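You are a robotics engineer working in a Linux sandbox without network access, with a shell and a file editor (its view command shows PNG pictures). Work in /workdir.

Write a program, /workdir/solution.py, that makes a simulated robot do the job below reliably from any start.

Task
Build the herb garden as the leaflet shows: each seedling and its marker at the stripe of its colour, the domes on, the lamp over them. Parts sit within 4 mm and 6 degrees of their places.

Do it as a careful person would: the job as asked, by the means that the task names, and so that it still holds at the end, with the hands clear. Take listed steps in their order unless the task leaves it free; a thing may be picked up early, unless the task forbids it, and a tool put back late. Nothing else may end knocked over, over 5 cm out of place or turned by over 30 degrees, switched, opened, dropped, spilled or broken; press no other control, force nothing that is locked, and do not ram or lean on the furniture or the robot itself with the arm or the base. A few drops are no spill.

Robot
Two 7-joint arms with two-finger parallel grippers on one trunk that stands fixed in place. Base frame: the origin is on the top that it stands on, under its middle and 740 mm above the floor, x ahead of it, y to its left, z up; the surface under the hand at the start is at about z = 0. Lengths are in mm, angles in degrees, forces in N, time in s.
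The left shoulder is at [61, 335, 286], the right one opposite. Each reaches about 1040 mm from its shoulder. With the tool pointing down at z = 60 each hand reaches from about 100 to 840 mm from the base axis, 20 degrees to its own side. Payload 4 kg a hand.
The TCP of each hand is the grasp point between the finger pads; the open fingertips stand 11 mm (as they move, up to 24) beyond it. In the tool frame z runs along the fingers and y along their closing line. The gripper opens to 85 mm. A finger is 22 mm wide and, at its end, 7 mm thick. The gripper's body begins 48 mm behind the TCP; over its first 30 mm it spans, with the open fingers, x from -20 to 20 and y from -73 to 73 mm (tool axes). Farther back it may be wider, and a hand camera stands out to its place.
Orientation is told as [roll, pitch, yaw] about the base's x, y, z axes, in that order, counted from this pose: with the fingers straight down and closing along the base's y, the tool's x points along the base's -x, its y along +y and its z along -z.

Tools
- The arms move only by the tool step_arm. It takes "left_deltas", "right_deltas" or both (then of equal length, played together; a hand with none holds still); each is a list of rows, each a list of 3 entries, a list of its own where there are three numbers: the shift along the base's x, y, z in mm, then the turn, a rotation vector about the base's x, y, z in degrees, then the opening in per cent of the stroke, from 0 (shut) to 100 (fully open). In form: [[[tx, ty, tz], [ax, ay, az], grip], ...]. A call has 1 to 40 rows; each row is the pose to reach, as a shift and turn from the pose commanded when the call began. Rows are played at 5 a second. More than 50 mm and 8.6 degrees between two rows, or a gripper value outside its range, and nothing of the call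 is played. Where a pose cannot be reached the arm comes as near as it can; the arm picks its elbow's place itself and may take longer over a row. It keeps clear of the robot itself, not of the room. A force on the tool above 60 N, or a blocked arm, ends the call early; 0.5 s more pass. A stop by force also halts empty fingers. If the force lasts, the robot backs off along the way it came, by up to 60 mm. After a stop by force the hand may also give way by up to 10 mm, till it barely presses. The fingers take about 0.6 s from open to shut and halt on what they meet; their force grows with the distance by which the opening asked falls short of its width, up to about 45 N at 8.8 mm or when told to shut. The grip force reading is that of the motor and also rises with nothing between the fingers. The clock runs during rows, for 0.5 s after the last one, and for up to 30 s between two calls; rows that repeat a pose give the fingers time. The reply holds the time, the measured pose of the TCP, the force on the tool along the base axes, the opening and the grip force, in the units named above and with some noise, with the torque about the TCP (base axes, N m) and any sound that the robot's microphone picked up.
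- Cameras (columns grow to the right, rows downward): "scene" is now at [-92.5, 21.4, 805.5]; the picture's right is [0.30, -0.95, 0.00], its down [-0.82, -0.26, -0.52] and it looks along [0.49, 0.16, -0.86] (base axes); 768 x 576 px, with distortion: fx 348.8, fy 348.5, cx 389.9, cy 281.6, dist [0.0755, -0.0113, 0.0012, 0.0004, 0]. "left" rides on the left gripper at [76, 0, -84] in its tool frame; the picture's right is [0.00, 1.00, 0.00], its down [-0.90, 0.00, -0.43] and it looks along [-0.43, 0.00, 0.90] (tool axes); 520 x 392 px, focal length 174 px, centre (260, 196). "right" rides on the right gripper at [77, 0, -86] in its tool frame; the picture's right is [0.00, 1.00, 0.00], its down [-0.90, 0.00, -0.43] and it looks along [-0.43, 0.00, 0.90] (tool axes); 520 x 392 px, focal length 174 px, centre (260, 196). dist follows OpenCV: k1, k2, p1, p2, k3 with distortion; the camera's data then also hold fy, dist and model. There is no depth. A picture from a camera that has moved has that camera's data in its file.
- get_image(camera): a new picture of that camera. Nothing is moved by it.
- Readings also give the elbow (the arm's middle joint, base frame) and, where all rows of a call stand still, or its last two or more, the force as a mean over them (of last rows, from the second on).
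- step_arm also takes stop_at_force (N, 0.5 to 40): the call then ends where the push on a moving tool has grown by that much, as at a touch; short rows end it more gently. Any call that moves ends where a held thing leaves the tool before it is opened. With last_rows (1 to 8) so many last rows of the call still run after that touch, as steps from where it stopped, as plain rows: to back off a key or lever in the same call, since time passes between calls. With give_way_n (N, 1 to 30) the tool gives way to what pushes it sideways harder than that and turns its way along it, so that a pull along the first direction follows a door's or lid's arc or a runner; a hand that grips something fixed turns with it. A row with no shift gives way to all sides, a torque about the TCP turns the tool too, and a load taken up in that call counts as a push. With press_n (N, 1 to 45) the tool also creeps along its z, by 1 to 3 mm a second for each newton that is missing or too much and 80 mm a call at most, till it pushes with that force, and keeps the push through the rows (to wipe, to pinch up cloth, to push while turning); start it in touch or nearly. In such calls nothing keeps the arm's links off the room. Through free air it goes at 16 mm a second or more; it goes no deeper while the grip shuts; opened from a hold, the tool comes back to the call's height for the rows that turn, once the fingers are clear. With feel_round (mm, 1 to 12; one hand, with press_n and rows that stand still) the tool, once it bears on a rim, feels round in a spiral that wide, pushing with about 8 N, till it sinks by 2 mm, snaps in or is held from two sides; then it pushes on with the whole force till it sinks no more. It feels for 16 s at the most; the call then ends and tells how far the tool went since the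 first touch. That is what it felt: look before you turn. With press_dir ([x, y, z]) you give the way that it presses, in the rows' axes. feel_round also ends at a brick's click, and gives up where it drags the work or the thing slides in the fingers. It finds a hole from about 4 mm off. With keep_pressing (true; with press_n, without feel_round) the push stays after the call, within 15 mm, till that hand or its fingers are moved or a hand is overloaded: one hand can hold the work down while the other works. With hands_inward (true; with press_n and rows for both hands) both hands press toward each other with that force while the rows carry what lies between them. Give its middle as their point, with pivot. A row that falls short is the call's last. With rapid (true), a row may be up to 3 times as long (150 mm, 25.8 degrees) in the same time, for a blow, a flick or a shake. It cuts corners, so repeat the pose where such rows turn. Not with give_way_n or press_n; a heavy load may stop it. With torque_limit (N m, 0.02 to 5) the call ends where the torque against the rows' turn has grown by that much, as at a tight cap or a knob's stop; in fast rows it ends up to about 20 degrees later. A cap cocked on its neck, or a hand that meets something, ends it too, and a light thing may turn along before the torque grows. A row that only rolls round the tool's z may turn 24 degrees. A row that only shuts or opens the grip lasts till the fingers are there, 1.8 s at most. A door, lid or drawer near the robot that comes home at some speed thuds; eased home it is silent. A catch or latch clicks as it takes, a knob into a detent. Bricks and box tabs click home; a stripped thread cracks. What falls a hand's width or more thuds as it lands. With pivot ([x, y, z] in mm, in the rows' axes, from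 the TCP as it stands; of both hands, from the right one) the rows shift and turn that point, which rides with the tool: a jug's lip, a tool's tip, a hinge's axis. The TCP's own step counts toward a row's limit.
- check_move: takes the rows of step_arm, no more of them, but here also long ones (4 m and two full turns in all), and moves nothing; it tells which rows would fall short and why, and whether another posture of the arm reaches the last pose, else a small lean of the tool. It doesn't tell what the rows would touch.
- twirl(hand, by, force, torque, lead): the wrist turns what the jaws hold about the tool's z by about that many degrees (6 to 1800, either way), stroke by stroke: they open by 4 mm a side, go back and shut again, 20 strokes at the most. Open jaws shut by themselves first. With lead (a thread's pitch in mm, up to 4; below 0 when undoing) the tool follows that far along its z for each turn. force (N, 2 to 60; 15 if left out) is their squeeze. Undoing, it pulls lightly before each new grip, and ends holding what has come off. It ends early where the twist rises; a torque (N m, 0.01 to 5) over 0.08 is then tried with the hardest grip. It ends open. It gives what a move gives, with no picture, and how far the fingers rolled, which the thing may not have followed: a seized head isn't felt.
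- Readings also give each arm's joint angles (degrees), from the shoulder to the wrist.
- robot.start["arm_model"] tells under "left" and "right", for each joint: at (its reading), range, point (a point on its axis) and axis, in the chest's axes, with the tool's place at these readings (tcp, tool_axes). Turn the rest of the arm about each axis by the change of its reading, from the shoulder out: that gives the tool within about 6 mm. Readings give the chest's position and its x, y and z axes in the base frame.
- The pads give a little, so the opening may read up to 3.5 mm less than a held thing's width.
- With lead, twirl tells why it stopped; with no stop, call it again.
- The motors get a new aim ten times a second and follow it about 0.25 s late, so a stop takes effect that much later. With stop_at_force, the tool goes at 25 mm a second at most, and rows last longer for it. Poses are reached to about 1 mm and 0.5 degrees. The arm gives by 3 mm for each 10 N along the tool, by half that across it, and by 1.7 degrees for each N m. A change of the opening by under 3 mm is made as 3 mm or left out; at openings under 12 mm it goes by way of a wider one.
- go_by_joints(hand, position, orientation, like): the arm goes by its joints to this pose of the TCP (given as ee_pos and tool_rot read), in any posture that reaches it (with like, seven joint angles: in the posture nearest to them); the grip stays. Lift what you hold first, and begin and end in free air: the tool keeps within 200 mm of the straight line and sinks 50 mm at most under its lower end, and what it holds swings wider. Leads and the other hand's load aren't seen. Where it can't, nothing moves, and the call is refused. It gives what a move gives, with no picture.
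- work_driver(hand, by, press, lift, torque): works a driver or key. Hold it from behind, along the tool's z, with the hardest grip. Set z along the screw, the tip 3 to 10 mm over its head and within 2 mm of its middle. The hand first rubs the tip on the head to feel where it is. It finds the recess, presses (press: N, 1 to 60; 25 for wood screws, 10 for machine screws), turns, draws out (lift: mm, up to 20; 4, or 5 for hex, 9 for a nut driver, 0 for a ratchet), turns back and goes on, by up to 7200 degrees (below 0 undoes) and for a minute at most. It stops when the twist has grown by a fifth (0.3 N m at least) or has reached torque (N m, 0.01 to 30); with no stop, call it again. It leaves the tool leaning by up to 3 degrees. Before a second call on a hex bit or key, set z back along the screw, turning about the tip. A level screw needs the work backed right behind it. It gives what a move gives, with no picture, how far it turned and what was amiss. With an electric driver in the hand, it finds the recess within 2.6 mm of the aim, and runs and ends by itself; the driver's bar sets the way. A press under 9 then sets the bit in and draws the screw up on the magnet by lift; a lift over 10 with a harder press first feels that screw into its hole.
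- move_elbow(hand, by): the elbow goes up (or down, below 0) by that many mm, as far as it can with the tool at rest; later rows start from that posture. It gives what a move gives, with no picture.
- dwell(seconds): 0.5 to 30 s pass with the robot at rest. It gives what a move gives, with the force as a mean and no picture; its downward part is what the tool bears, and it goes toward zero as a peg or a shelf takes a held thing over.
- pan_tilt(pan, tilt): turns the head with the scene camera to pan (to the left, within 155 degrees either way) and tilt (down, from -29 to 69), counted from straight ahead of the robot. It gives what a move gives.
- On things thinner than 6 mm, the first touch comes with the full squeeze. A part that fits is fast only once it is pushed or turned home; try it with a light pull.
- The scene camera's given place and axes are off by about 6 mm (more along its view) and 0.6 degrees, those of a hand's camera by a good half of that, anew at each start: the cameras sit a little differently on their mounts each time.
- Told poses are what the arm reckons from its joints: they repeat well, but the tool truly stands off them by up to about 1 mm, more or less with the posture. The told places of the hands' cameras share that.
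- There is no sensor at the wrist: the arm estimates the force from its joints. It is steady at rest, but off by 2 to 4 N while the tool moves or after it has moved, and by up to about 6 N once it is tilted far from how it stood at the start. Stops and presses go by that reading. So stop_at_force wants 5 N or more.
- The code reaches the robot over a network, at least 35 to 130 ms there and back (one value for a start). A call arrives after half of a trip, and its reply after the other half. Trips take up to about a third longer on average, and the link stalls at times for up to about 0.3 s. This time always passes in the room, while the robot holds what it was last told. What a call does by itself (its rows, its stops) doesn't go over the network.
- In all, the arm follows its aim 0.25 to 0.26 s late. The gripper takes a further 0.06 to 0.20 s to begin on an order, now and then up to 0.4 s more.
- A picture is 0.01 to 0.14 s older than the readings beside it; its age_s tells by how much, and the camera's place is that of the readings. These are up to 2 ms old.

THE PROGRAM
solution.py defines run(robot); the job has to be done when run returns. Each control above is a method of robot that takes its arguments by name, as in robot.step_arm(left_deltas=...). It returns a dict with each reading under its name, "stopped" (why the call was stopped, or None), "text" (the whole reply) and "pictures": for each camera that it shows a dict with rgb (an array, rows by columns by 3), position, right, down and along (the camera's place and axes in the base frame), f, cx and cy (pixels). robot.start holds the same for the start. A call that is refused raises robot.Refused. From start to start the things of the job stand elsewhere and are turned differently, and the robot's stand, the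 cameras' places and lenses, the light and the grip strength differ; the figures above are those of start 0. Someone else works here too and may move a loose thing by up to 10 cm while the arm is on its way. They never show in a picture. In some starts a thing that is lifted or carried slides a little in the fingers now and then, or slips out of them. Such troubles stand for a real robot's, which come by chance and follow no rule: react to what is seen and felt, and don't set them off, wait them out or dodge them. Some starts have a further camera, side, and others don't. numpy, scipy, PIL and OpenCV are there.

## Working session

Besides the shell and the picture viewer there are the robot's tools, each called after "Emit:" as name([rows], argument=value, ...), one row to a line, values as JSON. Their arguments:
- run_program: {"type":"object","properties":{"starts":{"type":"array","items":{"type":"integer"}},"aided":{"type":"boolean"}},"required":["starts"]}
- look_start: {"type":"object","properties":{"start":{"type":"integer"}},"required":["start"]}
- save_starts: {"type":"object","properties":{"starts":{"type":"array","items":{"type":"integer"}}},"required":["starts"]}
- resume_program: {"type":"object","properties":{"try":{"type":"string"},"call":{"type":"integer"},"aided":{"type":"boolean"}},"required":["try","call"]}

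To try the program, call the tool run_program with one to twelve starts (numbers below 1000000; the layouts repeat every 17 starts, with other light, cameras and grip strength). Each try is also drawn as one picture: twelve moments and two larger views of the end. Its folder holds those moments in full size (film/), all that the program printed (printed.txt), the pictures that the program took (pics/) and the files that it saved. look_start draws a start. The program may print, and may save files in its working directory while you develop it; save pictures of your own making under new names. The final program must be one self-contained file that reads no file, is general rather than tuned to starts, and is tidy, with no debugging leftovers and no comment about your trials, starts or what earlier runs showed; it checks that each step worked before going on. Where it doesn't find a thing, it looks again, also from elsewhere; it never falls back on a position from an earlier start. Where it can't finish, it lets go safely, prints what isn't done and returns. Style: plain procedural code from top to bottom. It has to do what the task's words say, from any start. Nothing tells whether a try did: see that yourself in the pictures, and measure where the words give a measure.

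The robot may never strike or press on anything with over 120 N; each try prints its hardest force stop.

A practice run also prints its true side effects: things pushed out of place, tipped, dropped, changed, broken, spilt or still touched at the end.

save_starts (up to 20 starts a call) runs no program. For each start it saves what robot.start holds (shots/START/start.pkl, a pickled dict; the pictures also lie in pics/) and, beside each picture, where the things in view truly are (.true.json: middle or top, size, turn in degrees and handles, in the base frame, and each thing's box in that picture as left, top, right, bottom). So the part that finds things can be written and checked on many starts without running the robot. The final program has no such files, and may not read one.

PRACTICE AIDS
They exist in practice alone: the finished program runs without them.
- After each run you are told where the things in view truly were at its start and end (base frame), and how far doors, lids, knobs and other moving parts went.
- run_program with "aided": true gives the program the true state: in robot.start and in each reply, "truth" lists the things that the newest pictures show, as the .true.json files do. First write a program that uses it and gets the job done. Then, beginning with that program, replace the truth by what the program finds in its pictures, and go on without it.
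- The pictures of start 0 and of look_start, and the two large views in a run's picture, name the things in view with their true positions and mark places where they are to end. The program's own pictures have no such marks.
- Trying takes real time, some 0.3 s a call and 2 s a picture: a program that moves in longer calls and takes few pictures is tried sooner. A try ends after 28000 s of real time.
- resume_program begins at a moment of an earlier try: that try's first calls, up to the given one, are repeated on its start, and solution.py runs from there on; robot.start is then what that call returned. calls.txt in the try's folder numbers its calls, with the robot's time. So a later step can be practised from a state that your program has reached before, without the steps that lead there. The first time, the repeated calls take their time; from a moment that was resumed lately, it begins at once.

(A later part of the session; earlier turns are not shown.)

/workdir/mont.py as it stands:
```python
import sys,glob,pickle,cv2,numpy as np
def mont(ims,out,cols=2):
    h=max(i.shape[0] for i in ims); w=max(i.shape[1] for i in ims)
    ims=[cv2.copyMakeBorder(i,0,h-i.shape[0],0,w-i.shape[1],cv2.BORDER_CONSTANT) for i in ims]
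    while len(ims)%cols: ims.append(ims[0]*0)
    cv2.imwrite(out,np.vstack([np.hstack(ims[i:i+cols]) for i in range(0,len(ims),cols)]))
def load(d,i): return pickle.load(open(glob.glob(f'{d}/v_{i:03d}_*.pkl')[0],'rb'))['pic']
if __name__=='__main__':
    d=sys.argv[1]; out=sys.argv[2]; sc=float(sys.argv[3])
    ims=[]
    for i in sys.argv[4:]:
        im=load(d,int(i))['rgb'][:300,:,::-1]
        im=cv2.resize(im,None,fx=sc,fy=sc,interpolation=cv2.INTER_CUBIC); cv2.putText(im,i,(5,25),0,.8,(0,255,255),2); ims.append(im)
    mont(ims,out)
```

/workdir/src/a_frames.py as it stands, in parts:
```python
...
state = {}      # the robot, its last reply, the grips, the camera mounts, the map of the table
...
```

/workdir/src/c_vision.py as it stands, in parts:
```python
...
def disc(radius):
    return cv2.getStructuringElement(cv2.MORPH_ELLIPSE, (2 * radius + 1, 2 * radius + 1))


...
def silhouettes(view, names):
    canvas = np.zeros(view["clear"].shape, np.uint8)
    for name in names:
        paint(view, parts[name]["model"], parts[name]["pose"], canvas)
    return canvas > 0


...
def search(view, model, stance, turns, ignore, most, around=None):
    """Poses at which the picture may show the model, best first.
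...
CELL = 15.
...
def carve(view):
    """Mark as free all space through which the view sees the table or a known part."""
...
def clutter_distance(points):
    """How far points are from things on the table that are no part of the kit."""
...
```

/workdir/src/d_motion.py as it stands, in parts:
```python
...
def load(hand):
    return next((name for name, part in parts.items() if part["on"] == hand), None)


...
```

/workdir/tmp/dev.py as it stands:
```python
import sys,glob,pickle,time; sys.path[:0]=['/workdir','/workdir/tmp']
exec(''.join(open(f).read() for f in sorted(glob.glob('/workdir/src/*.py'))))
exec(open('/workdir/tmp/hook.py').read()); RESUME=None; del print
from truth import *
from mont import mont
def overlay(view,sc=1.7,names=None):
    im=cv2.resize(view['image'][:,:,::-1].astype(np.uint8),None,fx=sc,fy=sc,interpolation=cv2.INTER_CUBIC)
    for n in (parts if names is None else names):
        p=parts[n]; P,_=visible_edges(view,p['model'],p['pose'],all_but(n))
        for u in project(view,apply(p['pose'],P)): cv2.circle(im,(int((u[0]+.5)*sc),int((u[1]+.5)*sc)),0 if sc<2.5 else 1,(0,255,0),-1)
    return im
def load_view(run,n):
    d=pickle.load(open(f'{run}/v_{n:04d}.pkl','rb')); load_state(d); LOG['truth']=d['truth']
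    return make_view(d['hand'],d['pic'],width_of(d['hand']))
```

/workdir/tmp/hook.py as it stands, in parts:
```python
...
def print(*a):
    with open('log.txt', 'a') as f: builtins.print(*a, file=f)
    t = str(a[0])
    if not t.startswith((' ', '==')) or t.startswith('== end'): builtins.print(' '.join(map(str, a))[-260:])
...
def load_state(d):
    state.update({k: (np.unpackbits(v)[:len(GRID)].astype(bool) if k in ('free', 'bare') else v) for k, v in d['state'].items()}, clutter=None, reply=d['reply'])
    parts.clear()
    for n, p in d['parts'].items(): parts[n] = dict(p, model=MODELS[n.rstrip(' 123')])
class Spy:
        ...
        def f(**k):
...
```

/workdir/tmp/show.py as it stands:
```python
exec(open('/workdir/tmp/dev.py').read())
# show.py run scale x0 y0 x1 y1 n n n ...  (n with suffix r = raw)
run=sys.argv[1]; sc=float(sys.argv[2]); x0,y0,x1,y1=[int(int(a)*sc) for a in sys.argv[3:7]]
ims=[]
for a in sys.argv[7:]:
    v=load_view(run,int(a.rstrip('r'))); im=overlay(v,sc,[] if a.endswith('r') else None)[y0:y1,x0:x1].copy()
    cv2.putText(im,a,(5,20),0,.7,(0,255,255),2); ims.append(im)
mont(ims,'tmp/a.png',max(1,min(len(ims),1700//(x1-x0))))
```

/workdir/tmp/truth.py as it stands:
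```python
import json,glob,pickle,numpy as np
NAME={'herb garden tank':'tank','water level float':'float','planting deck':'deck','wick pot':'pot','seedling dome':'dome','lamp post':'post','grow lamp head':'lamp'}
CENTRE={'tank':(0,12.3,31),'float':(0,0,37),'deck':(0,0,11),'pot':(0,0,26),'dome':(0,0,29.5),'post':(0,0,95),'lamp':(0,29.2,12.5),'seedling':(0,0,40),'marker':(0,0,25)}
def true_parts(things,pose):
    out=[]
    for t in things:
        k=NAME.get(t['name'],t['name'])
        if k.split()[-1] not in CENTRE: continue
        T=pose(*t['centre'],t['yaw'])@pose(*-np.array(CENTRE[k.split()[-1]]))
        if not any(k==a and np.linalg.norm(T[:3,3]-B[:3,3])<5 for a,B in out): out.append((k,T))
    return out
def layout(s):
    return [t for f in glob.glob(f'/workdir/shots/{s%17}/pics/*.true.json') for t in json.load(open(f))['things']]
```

View /workdir/tmp/b.png

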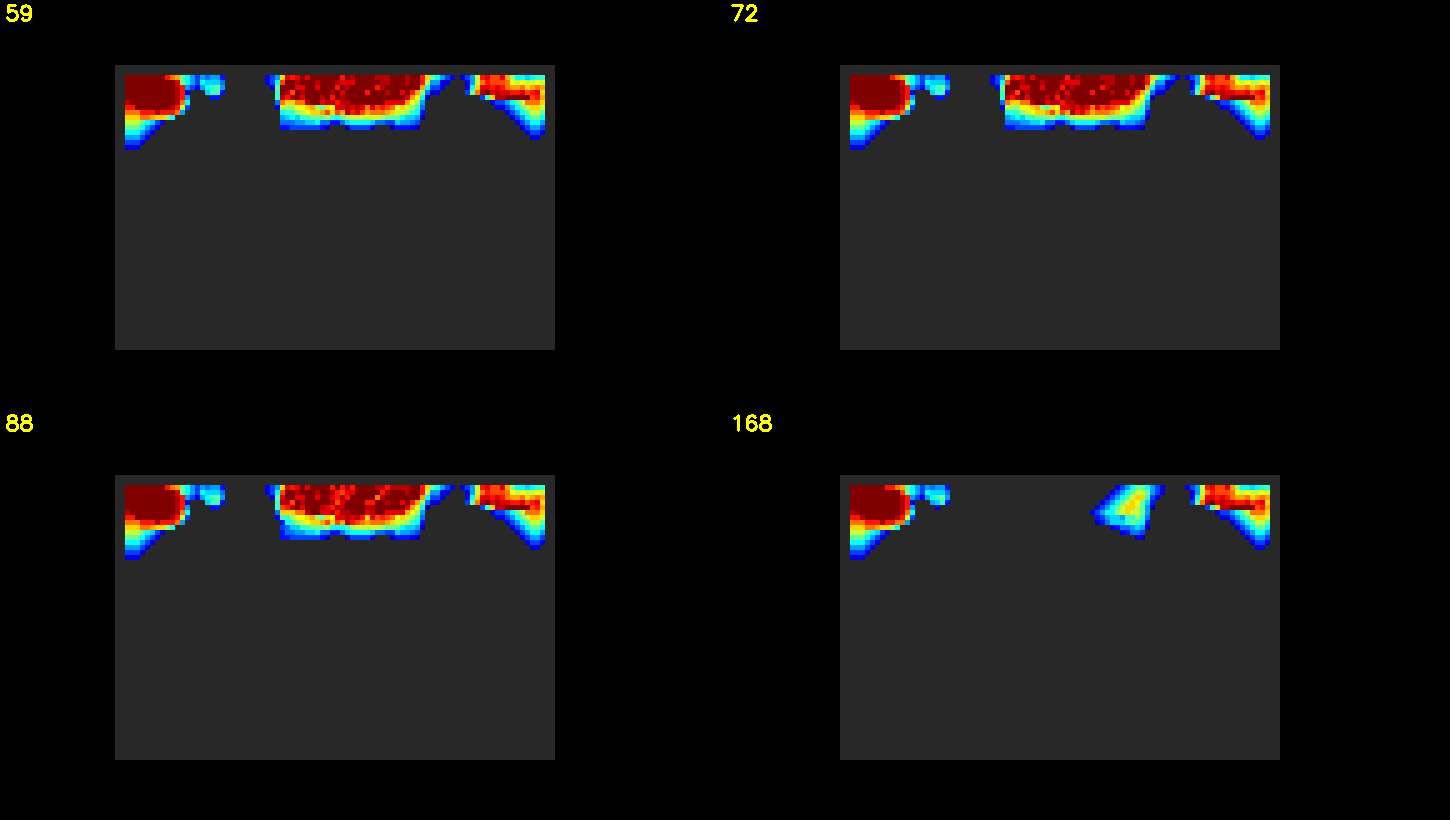

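View /workdir/tmp/a.png

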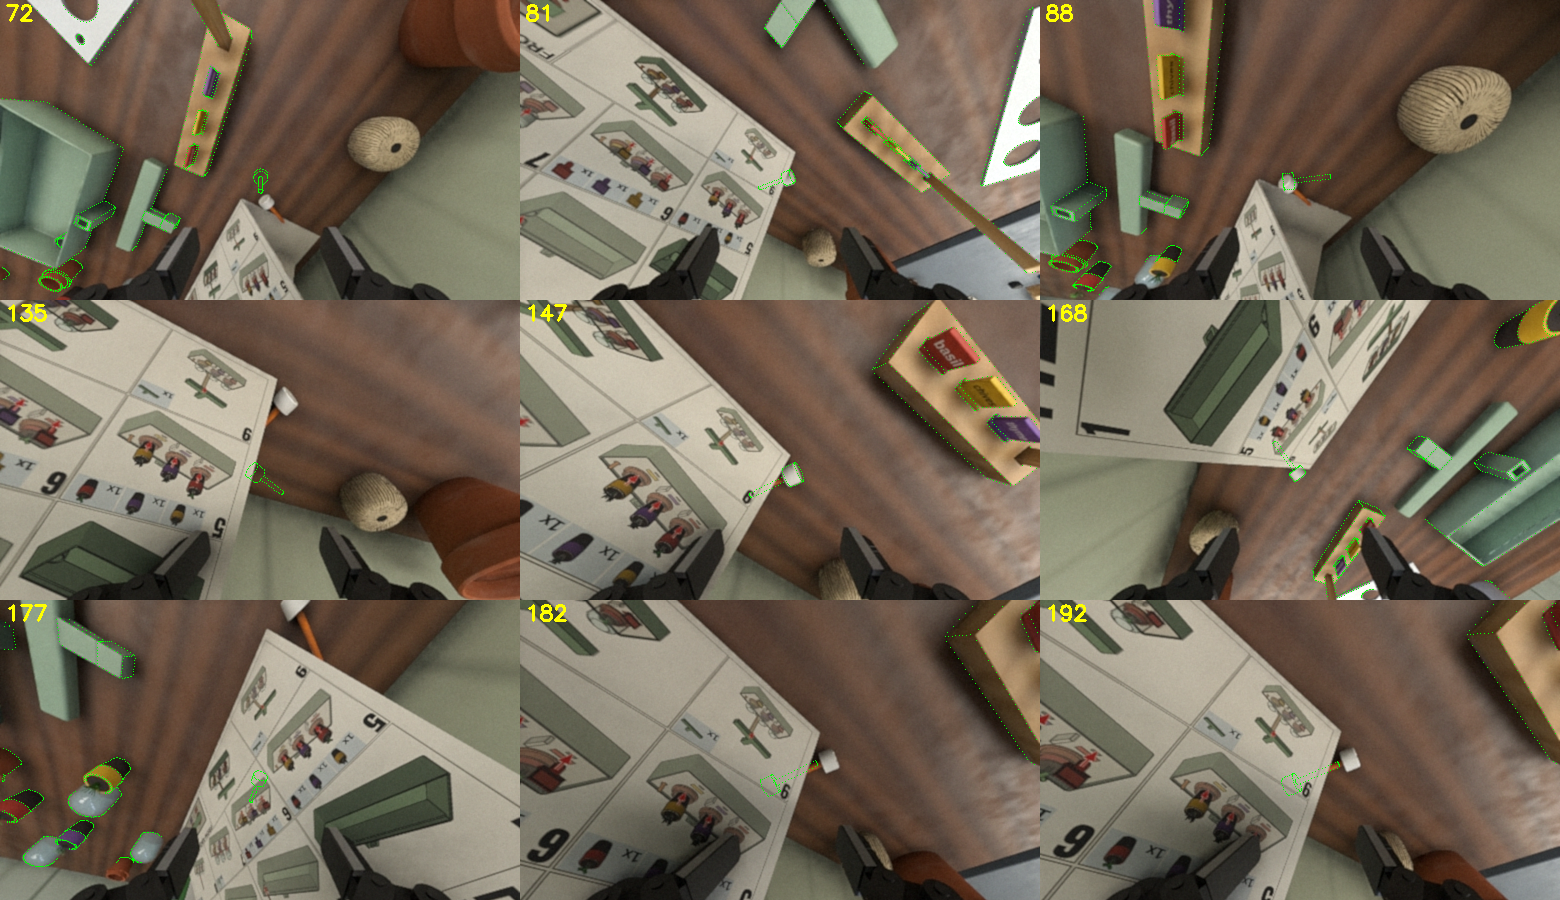

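```bash
cd /workdir; cat > tmp/t51.py <<'E'
exec(open('/workdir/tmp/dev.py').read())
run=sys.argv[1]; ims=[]
ns=sorted(int(f[-8:-4]) for f in glob.glob(run+'/v_*.pkl'))
prev=None
for n in ns:
    d=pickle.load(open(f'{run}/v_{n:04d}.pkl','rb')); load_state(d)
    if not state['calibrated']: continue
    clutter_distance(np.zeros((1,3))); c=(state['clutter']<0).sum()
    if prev is None or prev[1]-c>0.03*c: print(run,'after',prev,'->',c)
    prev=(n,int(c))
print(run,'end',prev)
E
for s in 200 201 202 203 204 205 206 207; do python3 tmp/t51.py runs/030_start$s & done; wait
```

```text
runs/030_start203 after None -> 7783
runs/030_start203 end (413, 7496)
runs/030_start205 after None -> 9315
runs/030_start205 end (417, 8850)
runs/030_start207 after None -> 9296
runs/030_start207 after (231, 9257) -> 8074
runs/030_start207 end (411, 9031)
runs/030_start202 after None -> 9607
runs/030_start202 after (322, 9252) -> 7504
runs/030_start202 end (423, 7093)
runs/030_start201 after None -> 9200
runs/030_start201 end (462, 8604)
runs/030_start204 after None -> 8874
runs/030_start204 end (429, 8602)
runs/030_start200 after None -> 8819
runs/030_start200 after (102, 8734) -> 6817
runs/030_start200 after (129, 6802) -> 4640
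runs/030_start200 end (592, 4465)
runs/030_start206 after None -> 8906
runs/030_start206 end (614, 8459)
```

```bash
cd /workdir; cat > tmp/t52.py <<'E'
exec(open('/workdir/tmp/dev.py').read())
ims=[]
for run,n in (('030_start200',102),('030_start200',129),('030_start202',322),('030_start207',231)):
    v=load_view('runs/'+run,n); im=v['image'][:,:,::-1].astype(np.uint8).copy(); 
    m=cv2.morphologyEx(cv2.morphologyEx((v['masks']['table']&v['clear']).astype(np.uint8),cv2.MORPH_CLOSE,disc(1)),cv2.MORPH_OPEN,disc(3))>0
    o=im.copy(); o[m]=(0.5*o[m]+[127,0,0]).astype(np.uint8); k=silhouettes(v,parts); o[k]=(0.5*o[k]+[0,127,0]).astype(np.uint8)
    clutter_distance(np.zeros((1,3))); h0=(state['clutter']<0).sum(2)*CELL
    carve(v); clutter_distance(np.zeros((1,3))); h=(state['clutter']<0).sum(2)*CELL
    def hm(h):
        a=cv2.applyColorMap(np.clip(h*255/315,0,255).astype(np.uint8),cv2.COLORMAP_JET); a[h==0]=40
        return cv2.resize(a[::-1,::-1][:41],(520,150),interpolation=cv2.INTER_NEAREST)
    ims+=[im,o,np.vstack([hm(h0),hm(h)])]
mont(ims,'tmp/a.png',3)
E
python3 tmp/t52.py
```

```text
(no output)
```

View /workdir/tmp/a.png

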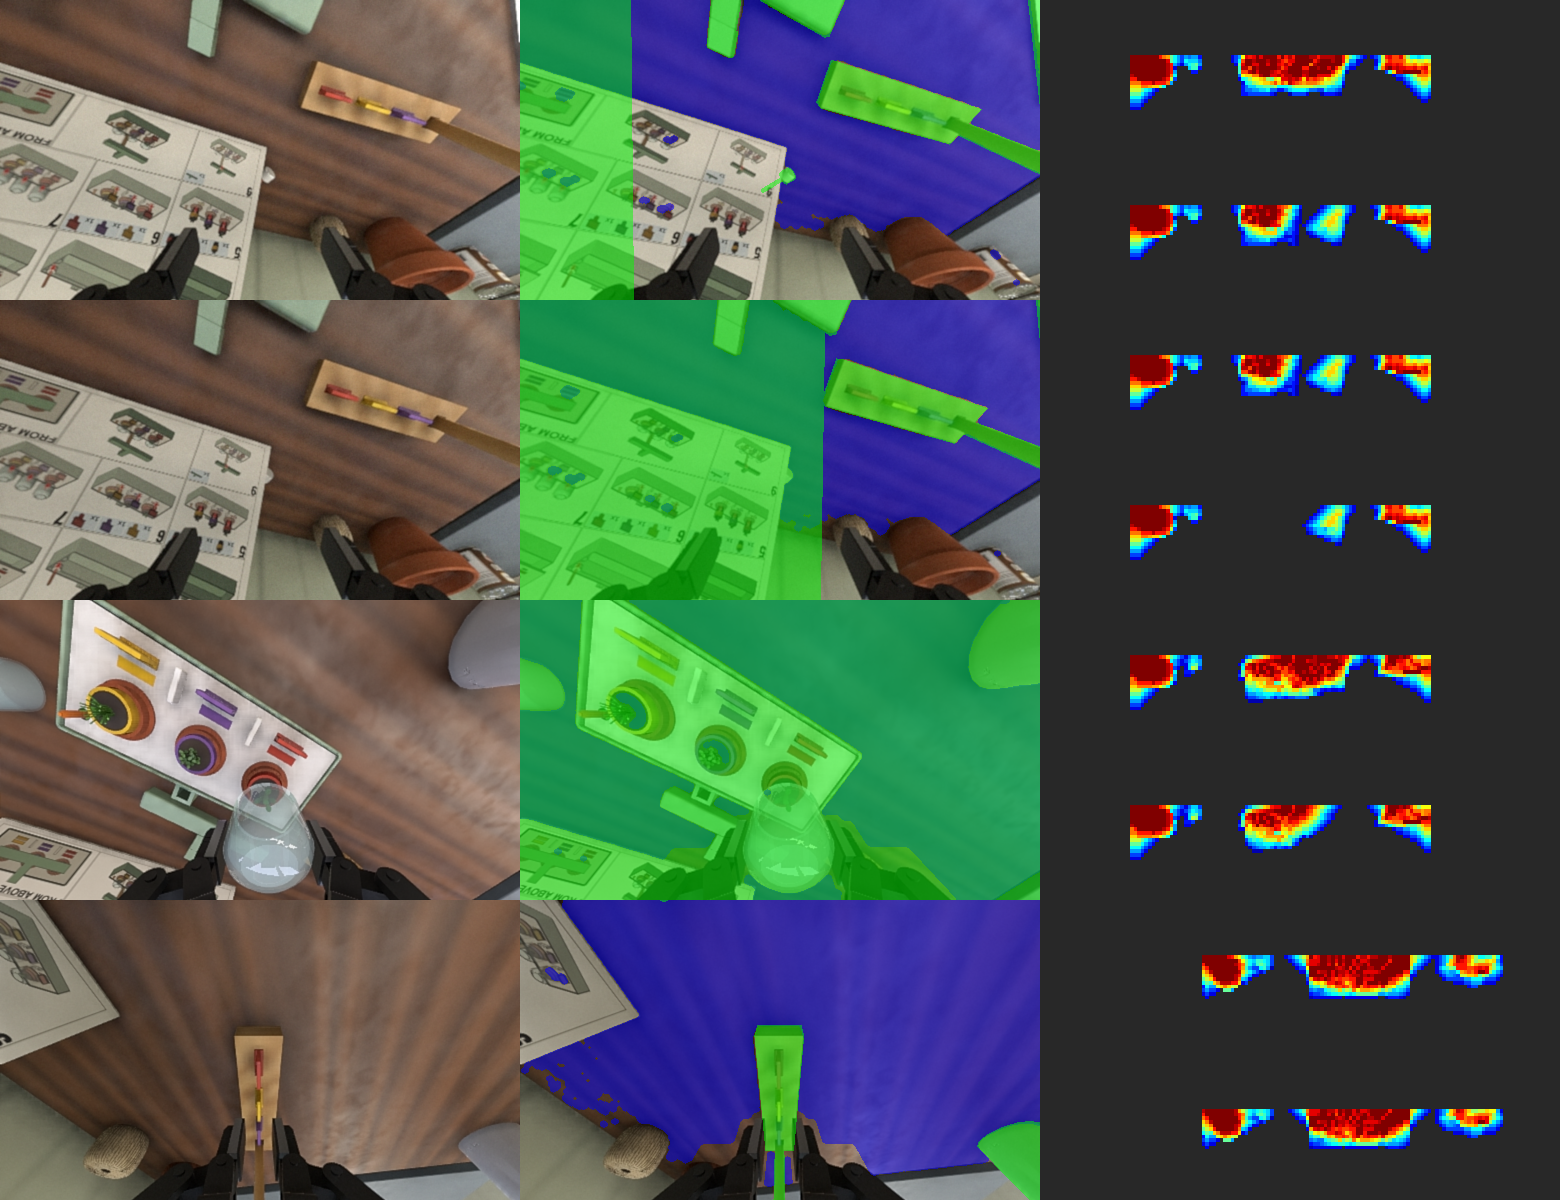

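```bash
cd /workdir; grep -n "mounts" runs/030_start206/log.txt | cut -c1-700; grep -v "^  #\|^    " runs/030_start206/log.txt | head; python3 - <<'E'
import json,glob,re
for g in sorted(glob.glob('/workdir/shots/*/pics/000_scene.true.json')):
    s=int(re.search(r'shots/(\d+)',g)[1])
    if s%17==206%17:
        d=json.load(open(g)); print(g)
        for x in (d if isinstance(d,list) else d.get('things',d)):
            if 'tank' in str(x).lower(): print(x)
E
python3 tmp/show.py runs/030_start206 1.6 0 0 520 300 64 67 86 94 119 121; sed -n 1,110p src/b_models.py
```

```text
50:    mounts [[-2.62, 3.39, -3.9, -0.1, -0.06, 0.12], [-3.67, 0.76, -5.02, 0.19, -0.36, -0.21]] {'robot': ([0.0, 0.0], 0.0, 0), 'tank': ([192.6, 169.3], -11.3, 11), 'deck': ([144.0, 460.6], 6.4, 16), 'full rack': ([518.5, 391.0], -118.2, 9), 'lamp': ([499.4, 127.5], 90.8, 12), 'pot 1': ([216.7, -85.5], -15.4, 12), 'pot 2': ([517.2, -415.0], 7.1, 6), 'pot 3': ([202.9, -428.4], 9.0, 5), 'dome 1': ([365.4, -99.7], -72.3, 8), 'dome 2': ([552.0, -216.3], -36.6, 6), 'dome 3': ([425.9, -313.1], 63.7, 7), 'float': ([313.9, 22.8], -26.8, 11), 'basil seedling': ([353.7, -193.7], -7.4, 12), 'thyme seedling': ([195.0, -211.3], -8.9, 12), 'chives seedling': ([119.6, -2.1], -0.2, 10)}
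== float call 49 t 111 wall 289
float: row 1 steps farther than a row can; nothing moved
   depth 0 [ 0.3 -0.8  0.1 -0.2  0.2  0.1] True
   depth 0 [-0.1  0.4  0.2 -0.2 -0.2 -0. ] True
== deck call 102 t 216 wall 452
deck: the tank is not where it was
   depth 0 [ 0.3 -0.2  0.2 -0.  -0.   0. ] True
   depth 0 [-0.3  1.1  0.4 -0.1 -0.1 -0.2] True
== pot 1 call 167 t 315 wall 625
   depth 0 [0.6 0.1 0.3 0.4 0.  0.3] True
/workdir/shots/2/pics/000_scene.true.json
{'name': 'herb garden tank', 'centre': [190.0, 157.0, 31.0], 'size': [280.0, 150.0, 62.0], 'yaw': 169.0, 'tilt': 0, 'foot_top_z': [0.0, 62.0], 'box': [273, 270, 386, 418]}
# ---------------------------------------------------------------- shapes
# A model is a list of convex pieces. A row of a piece's "edges" holds a point, the edge's
# direction, the normals of the two faces that meet there and the radius of its rounding.

def edge_rows(points, along, normal_a, normal_b, rounding=0.):
    columns = [np.broadcast_to(v, np.shape(points)) for v in (points, along, normal_a, normal_b)]
    return np.hstack(columns + [np.full((len(points), 1), rounding)])


def stations(a, b):
    """Points spread between a and b, clear of both ends."""
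    count = int(np.ceil(norm(b - a) ** 0.7 * 0.7))
    return a + np.outer((np.arange(count) + 0.75) / (count + 0.5), b - a)


def spokes(count):
    angles = np.arange(count) * 2 * np.pi / count
    return np.c_[np.cos(angles), np.sin(angles), np.zeros(count)]


def convex(corners, colour, edges, **more):
    planes = np.unique(ConvexHull(corners).equations.round(4), axis=0)
    middle = (corners.min(0) + corners.max(0)) / 2
    return dict(corners=corners, planes=planes, middle=middle, radius=norm(corners - middle).max(),
                colour=colour, edges=np.vstack(edges), **more)


def box(x, y, z, colour=None, rounding=0.):
    low, high = np.sort(np.array([x, y, z], float)).T
    middle, half, axes = (low + high) / 2, (high - low) / 2 - rounding, np.eye(3)
    edges = []
    for axis, sign_a, sign_b in itertools.product(range(3), (-1, 1), (-1, 1)):
        a, b = sign_a * axes[axis - 1], sign_b * axes[axis - 2]
        centre, arm = middle + (a + b) * half, axes[axis] * half
        edges.append(edge_rows(stations(centre - arm, centre + arm), axes[axis], a, b, rounding))
    return convex(np.array(list(itertools.product(x, y, z)), float), colour, edges)


def plate(contour, thickness, colour, rounding):
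    """An upright flat piece from its (x, z) contour, counterclockwise."""
    corners, face = np.insert(np.array(contour, float), 1, 0., axis=1), np.array([0., thickness / 2, 0.])
    sides = np.roll(corners, -1, axis=0) - corners
    normals, edges = unit(np.cross(sides, -face)), []
    for corner, side, normal, before in zip(corners, sides, normals, np.roll(normals, 1, axis=0)):
        edges.append(edge_rows(stations(corner - face, corner + face), unit(face), normal, before, rounding))
        edges += [edge_rows(stations(corner, corner + side) + out, unit(side), normal, unit(out), rounding)
                  for out in (face, -face)]
    return convex(np.vstack([corners + face, corners - face]), colour, edges)


def lathe(profile, colour=None, at=(0., 0.), rounding=0.):
    """A round piece from its (radius, height) profile, bottom first."""
    profile, foot, up = np.array(profile, float), np.r_[at, 0.], np.array([0., 0., 1.])
    slopes = unit(np.diff(profile, axis=0))
    normals = np.vstack([[0., -1.], slopes[:, ::-1] * [1, -1], [0., 1.]])
    out, edges = spokes(int(profile[:, 0].max() * 1.2) + 12), []
    for (radius, z), below, above in zip(profile, normals, normals[1:]):
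        edges.append(edge_rows(foot + radius * out + z * up, np.cross(up, out),
                               below[0] * out + below[1] * up, above[0] * out + above[1] * up, rounding))
    corners = np.vstack([foot + radius * spokes(14) + z * up for radius, z in profile])
    return convex(corners, colour, edges, profile=profile, foot=foot)


def mark(corners, colour=None):
    """An outline on a level face that looks up: a hole, a slot or a stripe."""
    corners, up = np.array(corners, float), [0., 0., 1.]
    sides = zip(corners, np.roll(corners, -1, axis=0))
    if len(corners) > 4:
        edges = [edge_rows(corners, unit(np.roll(corners, -1, axis=0) - np.roll(corners, 1, axis=0)), up, up)]
    else:
        edges = [edge_rows(stations(a, b), unit(b - a), up, up) for a, b in sides]
    return dict(corners=corners, middle=corners.mean(0), colour=colour, edges=np.vstack(edges))


def round_mark(x, y, z, radius, colour=None):
    return mark(np.array([x, y, z]) + radius * spokes(int(radius * 1.2) + 12), colour)


def square_mark(x, y, z, length, width):
    return mark([(x + i * length / 2, y + j * width / 2, z) for i, j in ((-1, -1), (1, -1), (1, 1), (-1, 1))])


def solids(model):
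    return [piece for piece in model if "planes" in piece]


# ---------------------------------------------------------------- the kit
# Each part's origin lies in the middle of its underside; the tank's socket is on its +y side.

HERBS = {"basil": "red", "thyme": "purple", "chives": "yellow"}
STATIONS = (-80., 0., 80.)              # x of the deck's holes, stripes and slots
HOLE_Y, STRIPE_Y, SLOT_Y = 12., -27.6, -42.
RING, SOCKET_Y, LAMP_ARM = (118., 36.), 74.3, 62.
RACK_SLOTS, RACK_POST = (-52., 0., 52.), -102.
OUTLINE_ONLY = 0.01                     # a rounded edge shows only where it bounds the silhouette
WOODINESS = np.array([[1.5], [0.], [-1.5]])     # red less blue: blind to the green and black edges of the socket


def seedling_model(colour):
    return [lathe([(19, 33), (19, 58)], colour), lathe([(14.6, 0), (19, 33)]),
            round_mark(0, 0, 58, 16.1, "other"), dict(lathe([(7, 58), (15, 72), (13, 81)]), edges=None)]


def marker_model(colour):
    stem = [(-3.4, 0), (3.4, 0), (6.6, 4.6), (6.6, 22), (-6.6, 22), (-6.6, 4.6)]
    return [box((-16.2, 16.2), (-2, 2), (24.4, 50.6), colour, OUTLINE_ONLY),
            box((-16.2, 16.2), (-4.7, 4.7), (22, 24.4), colour, OUTLINE_ONLY), plate(stem, 2.5, colour, OUTLINE_ONLY)]


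def post_model(x=0., z=0.):
```

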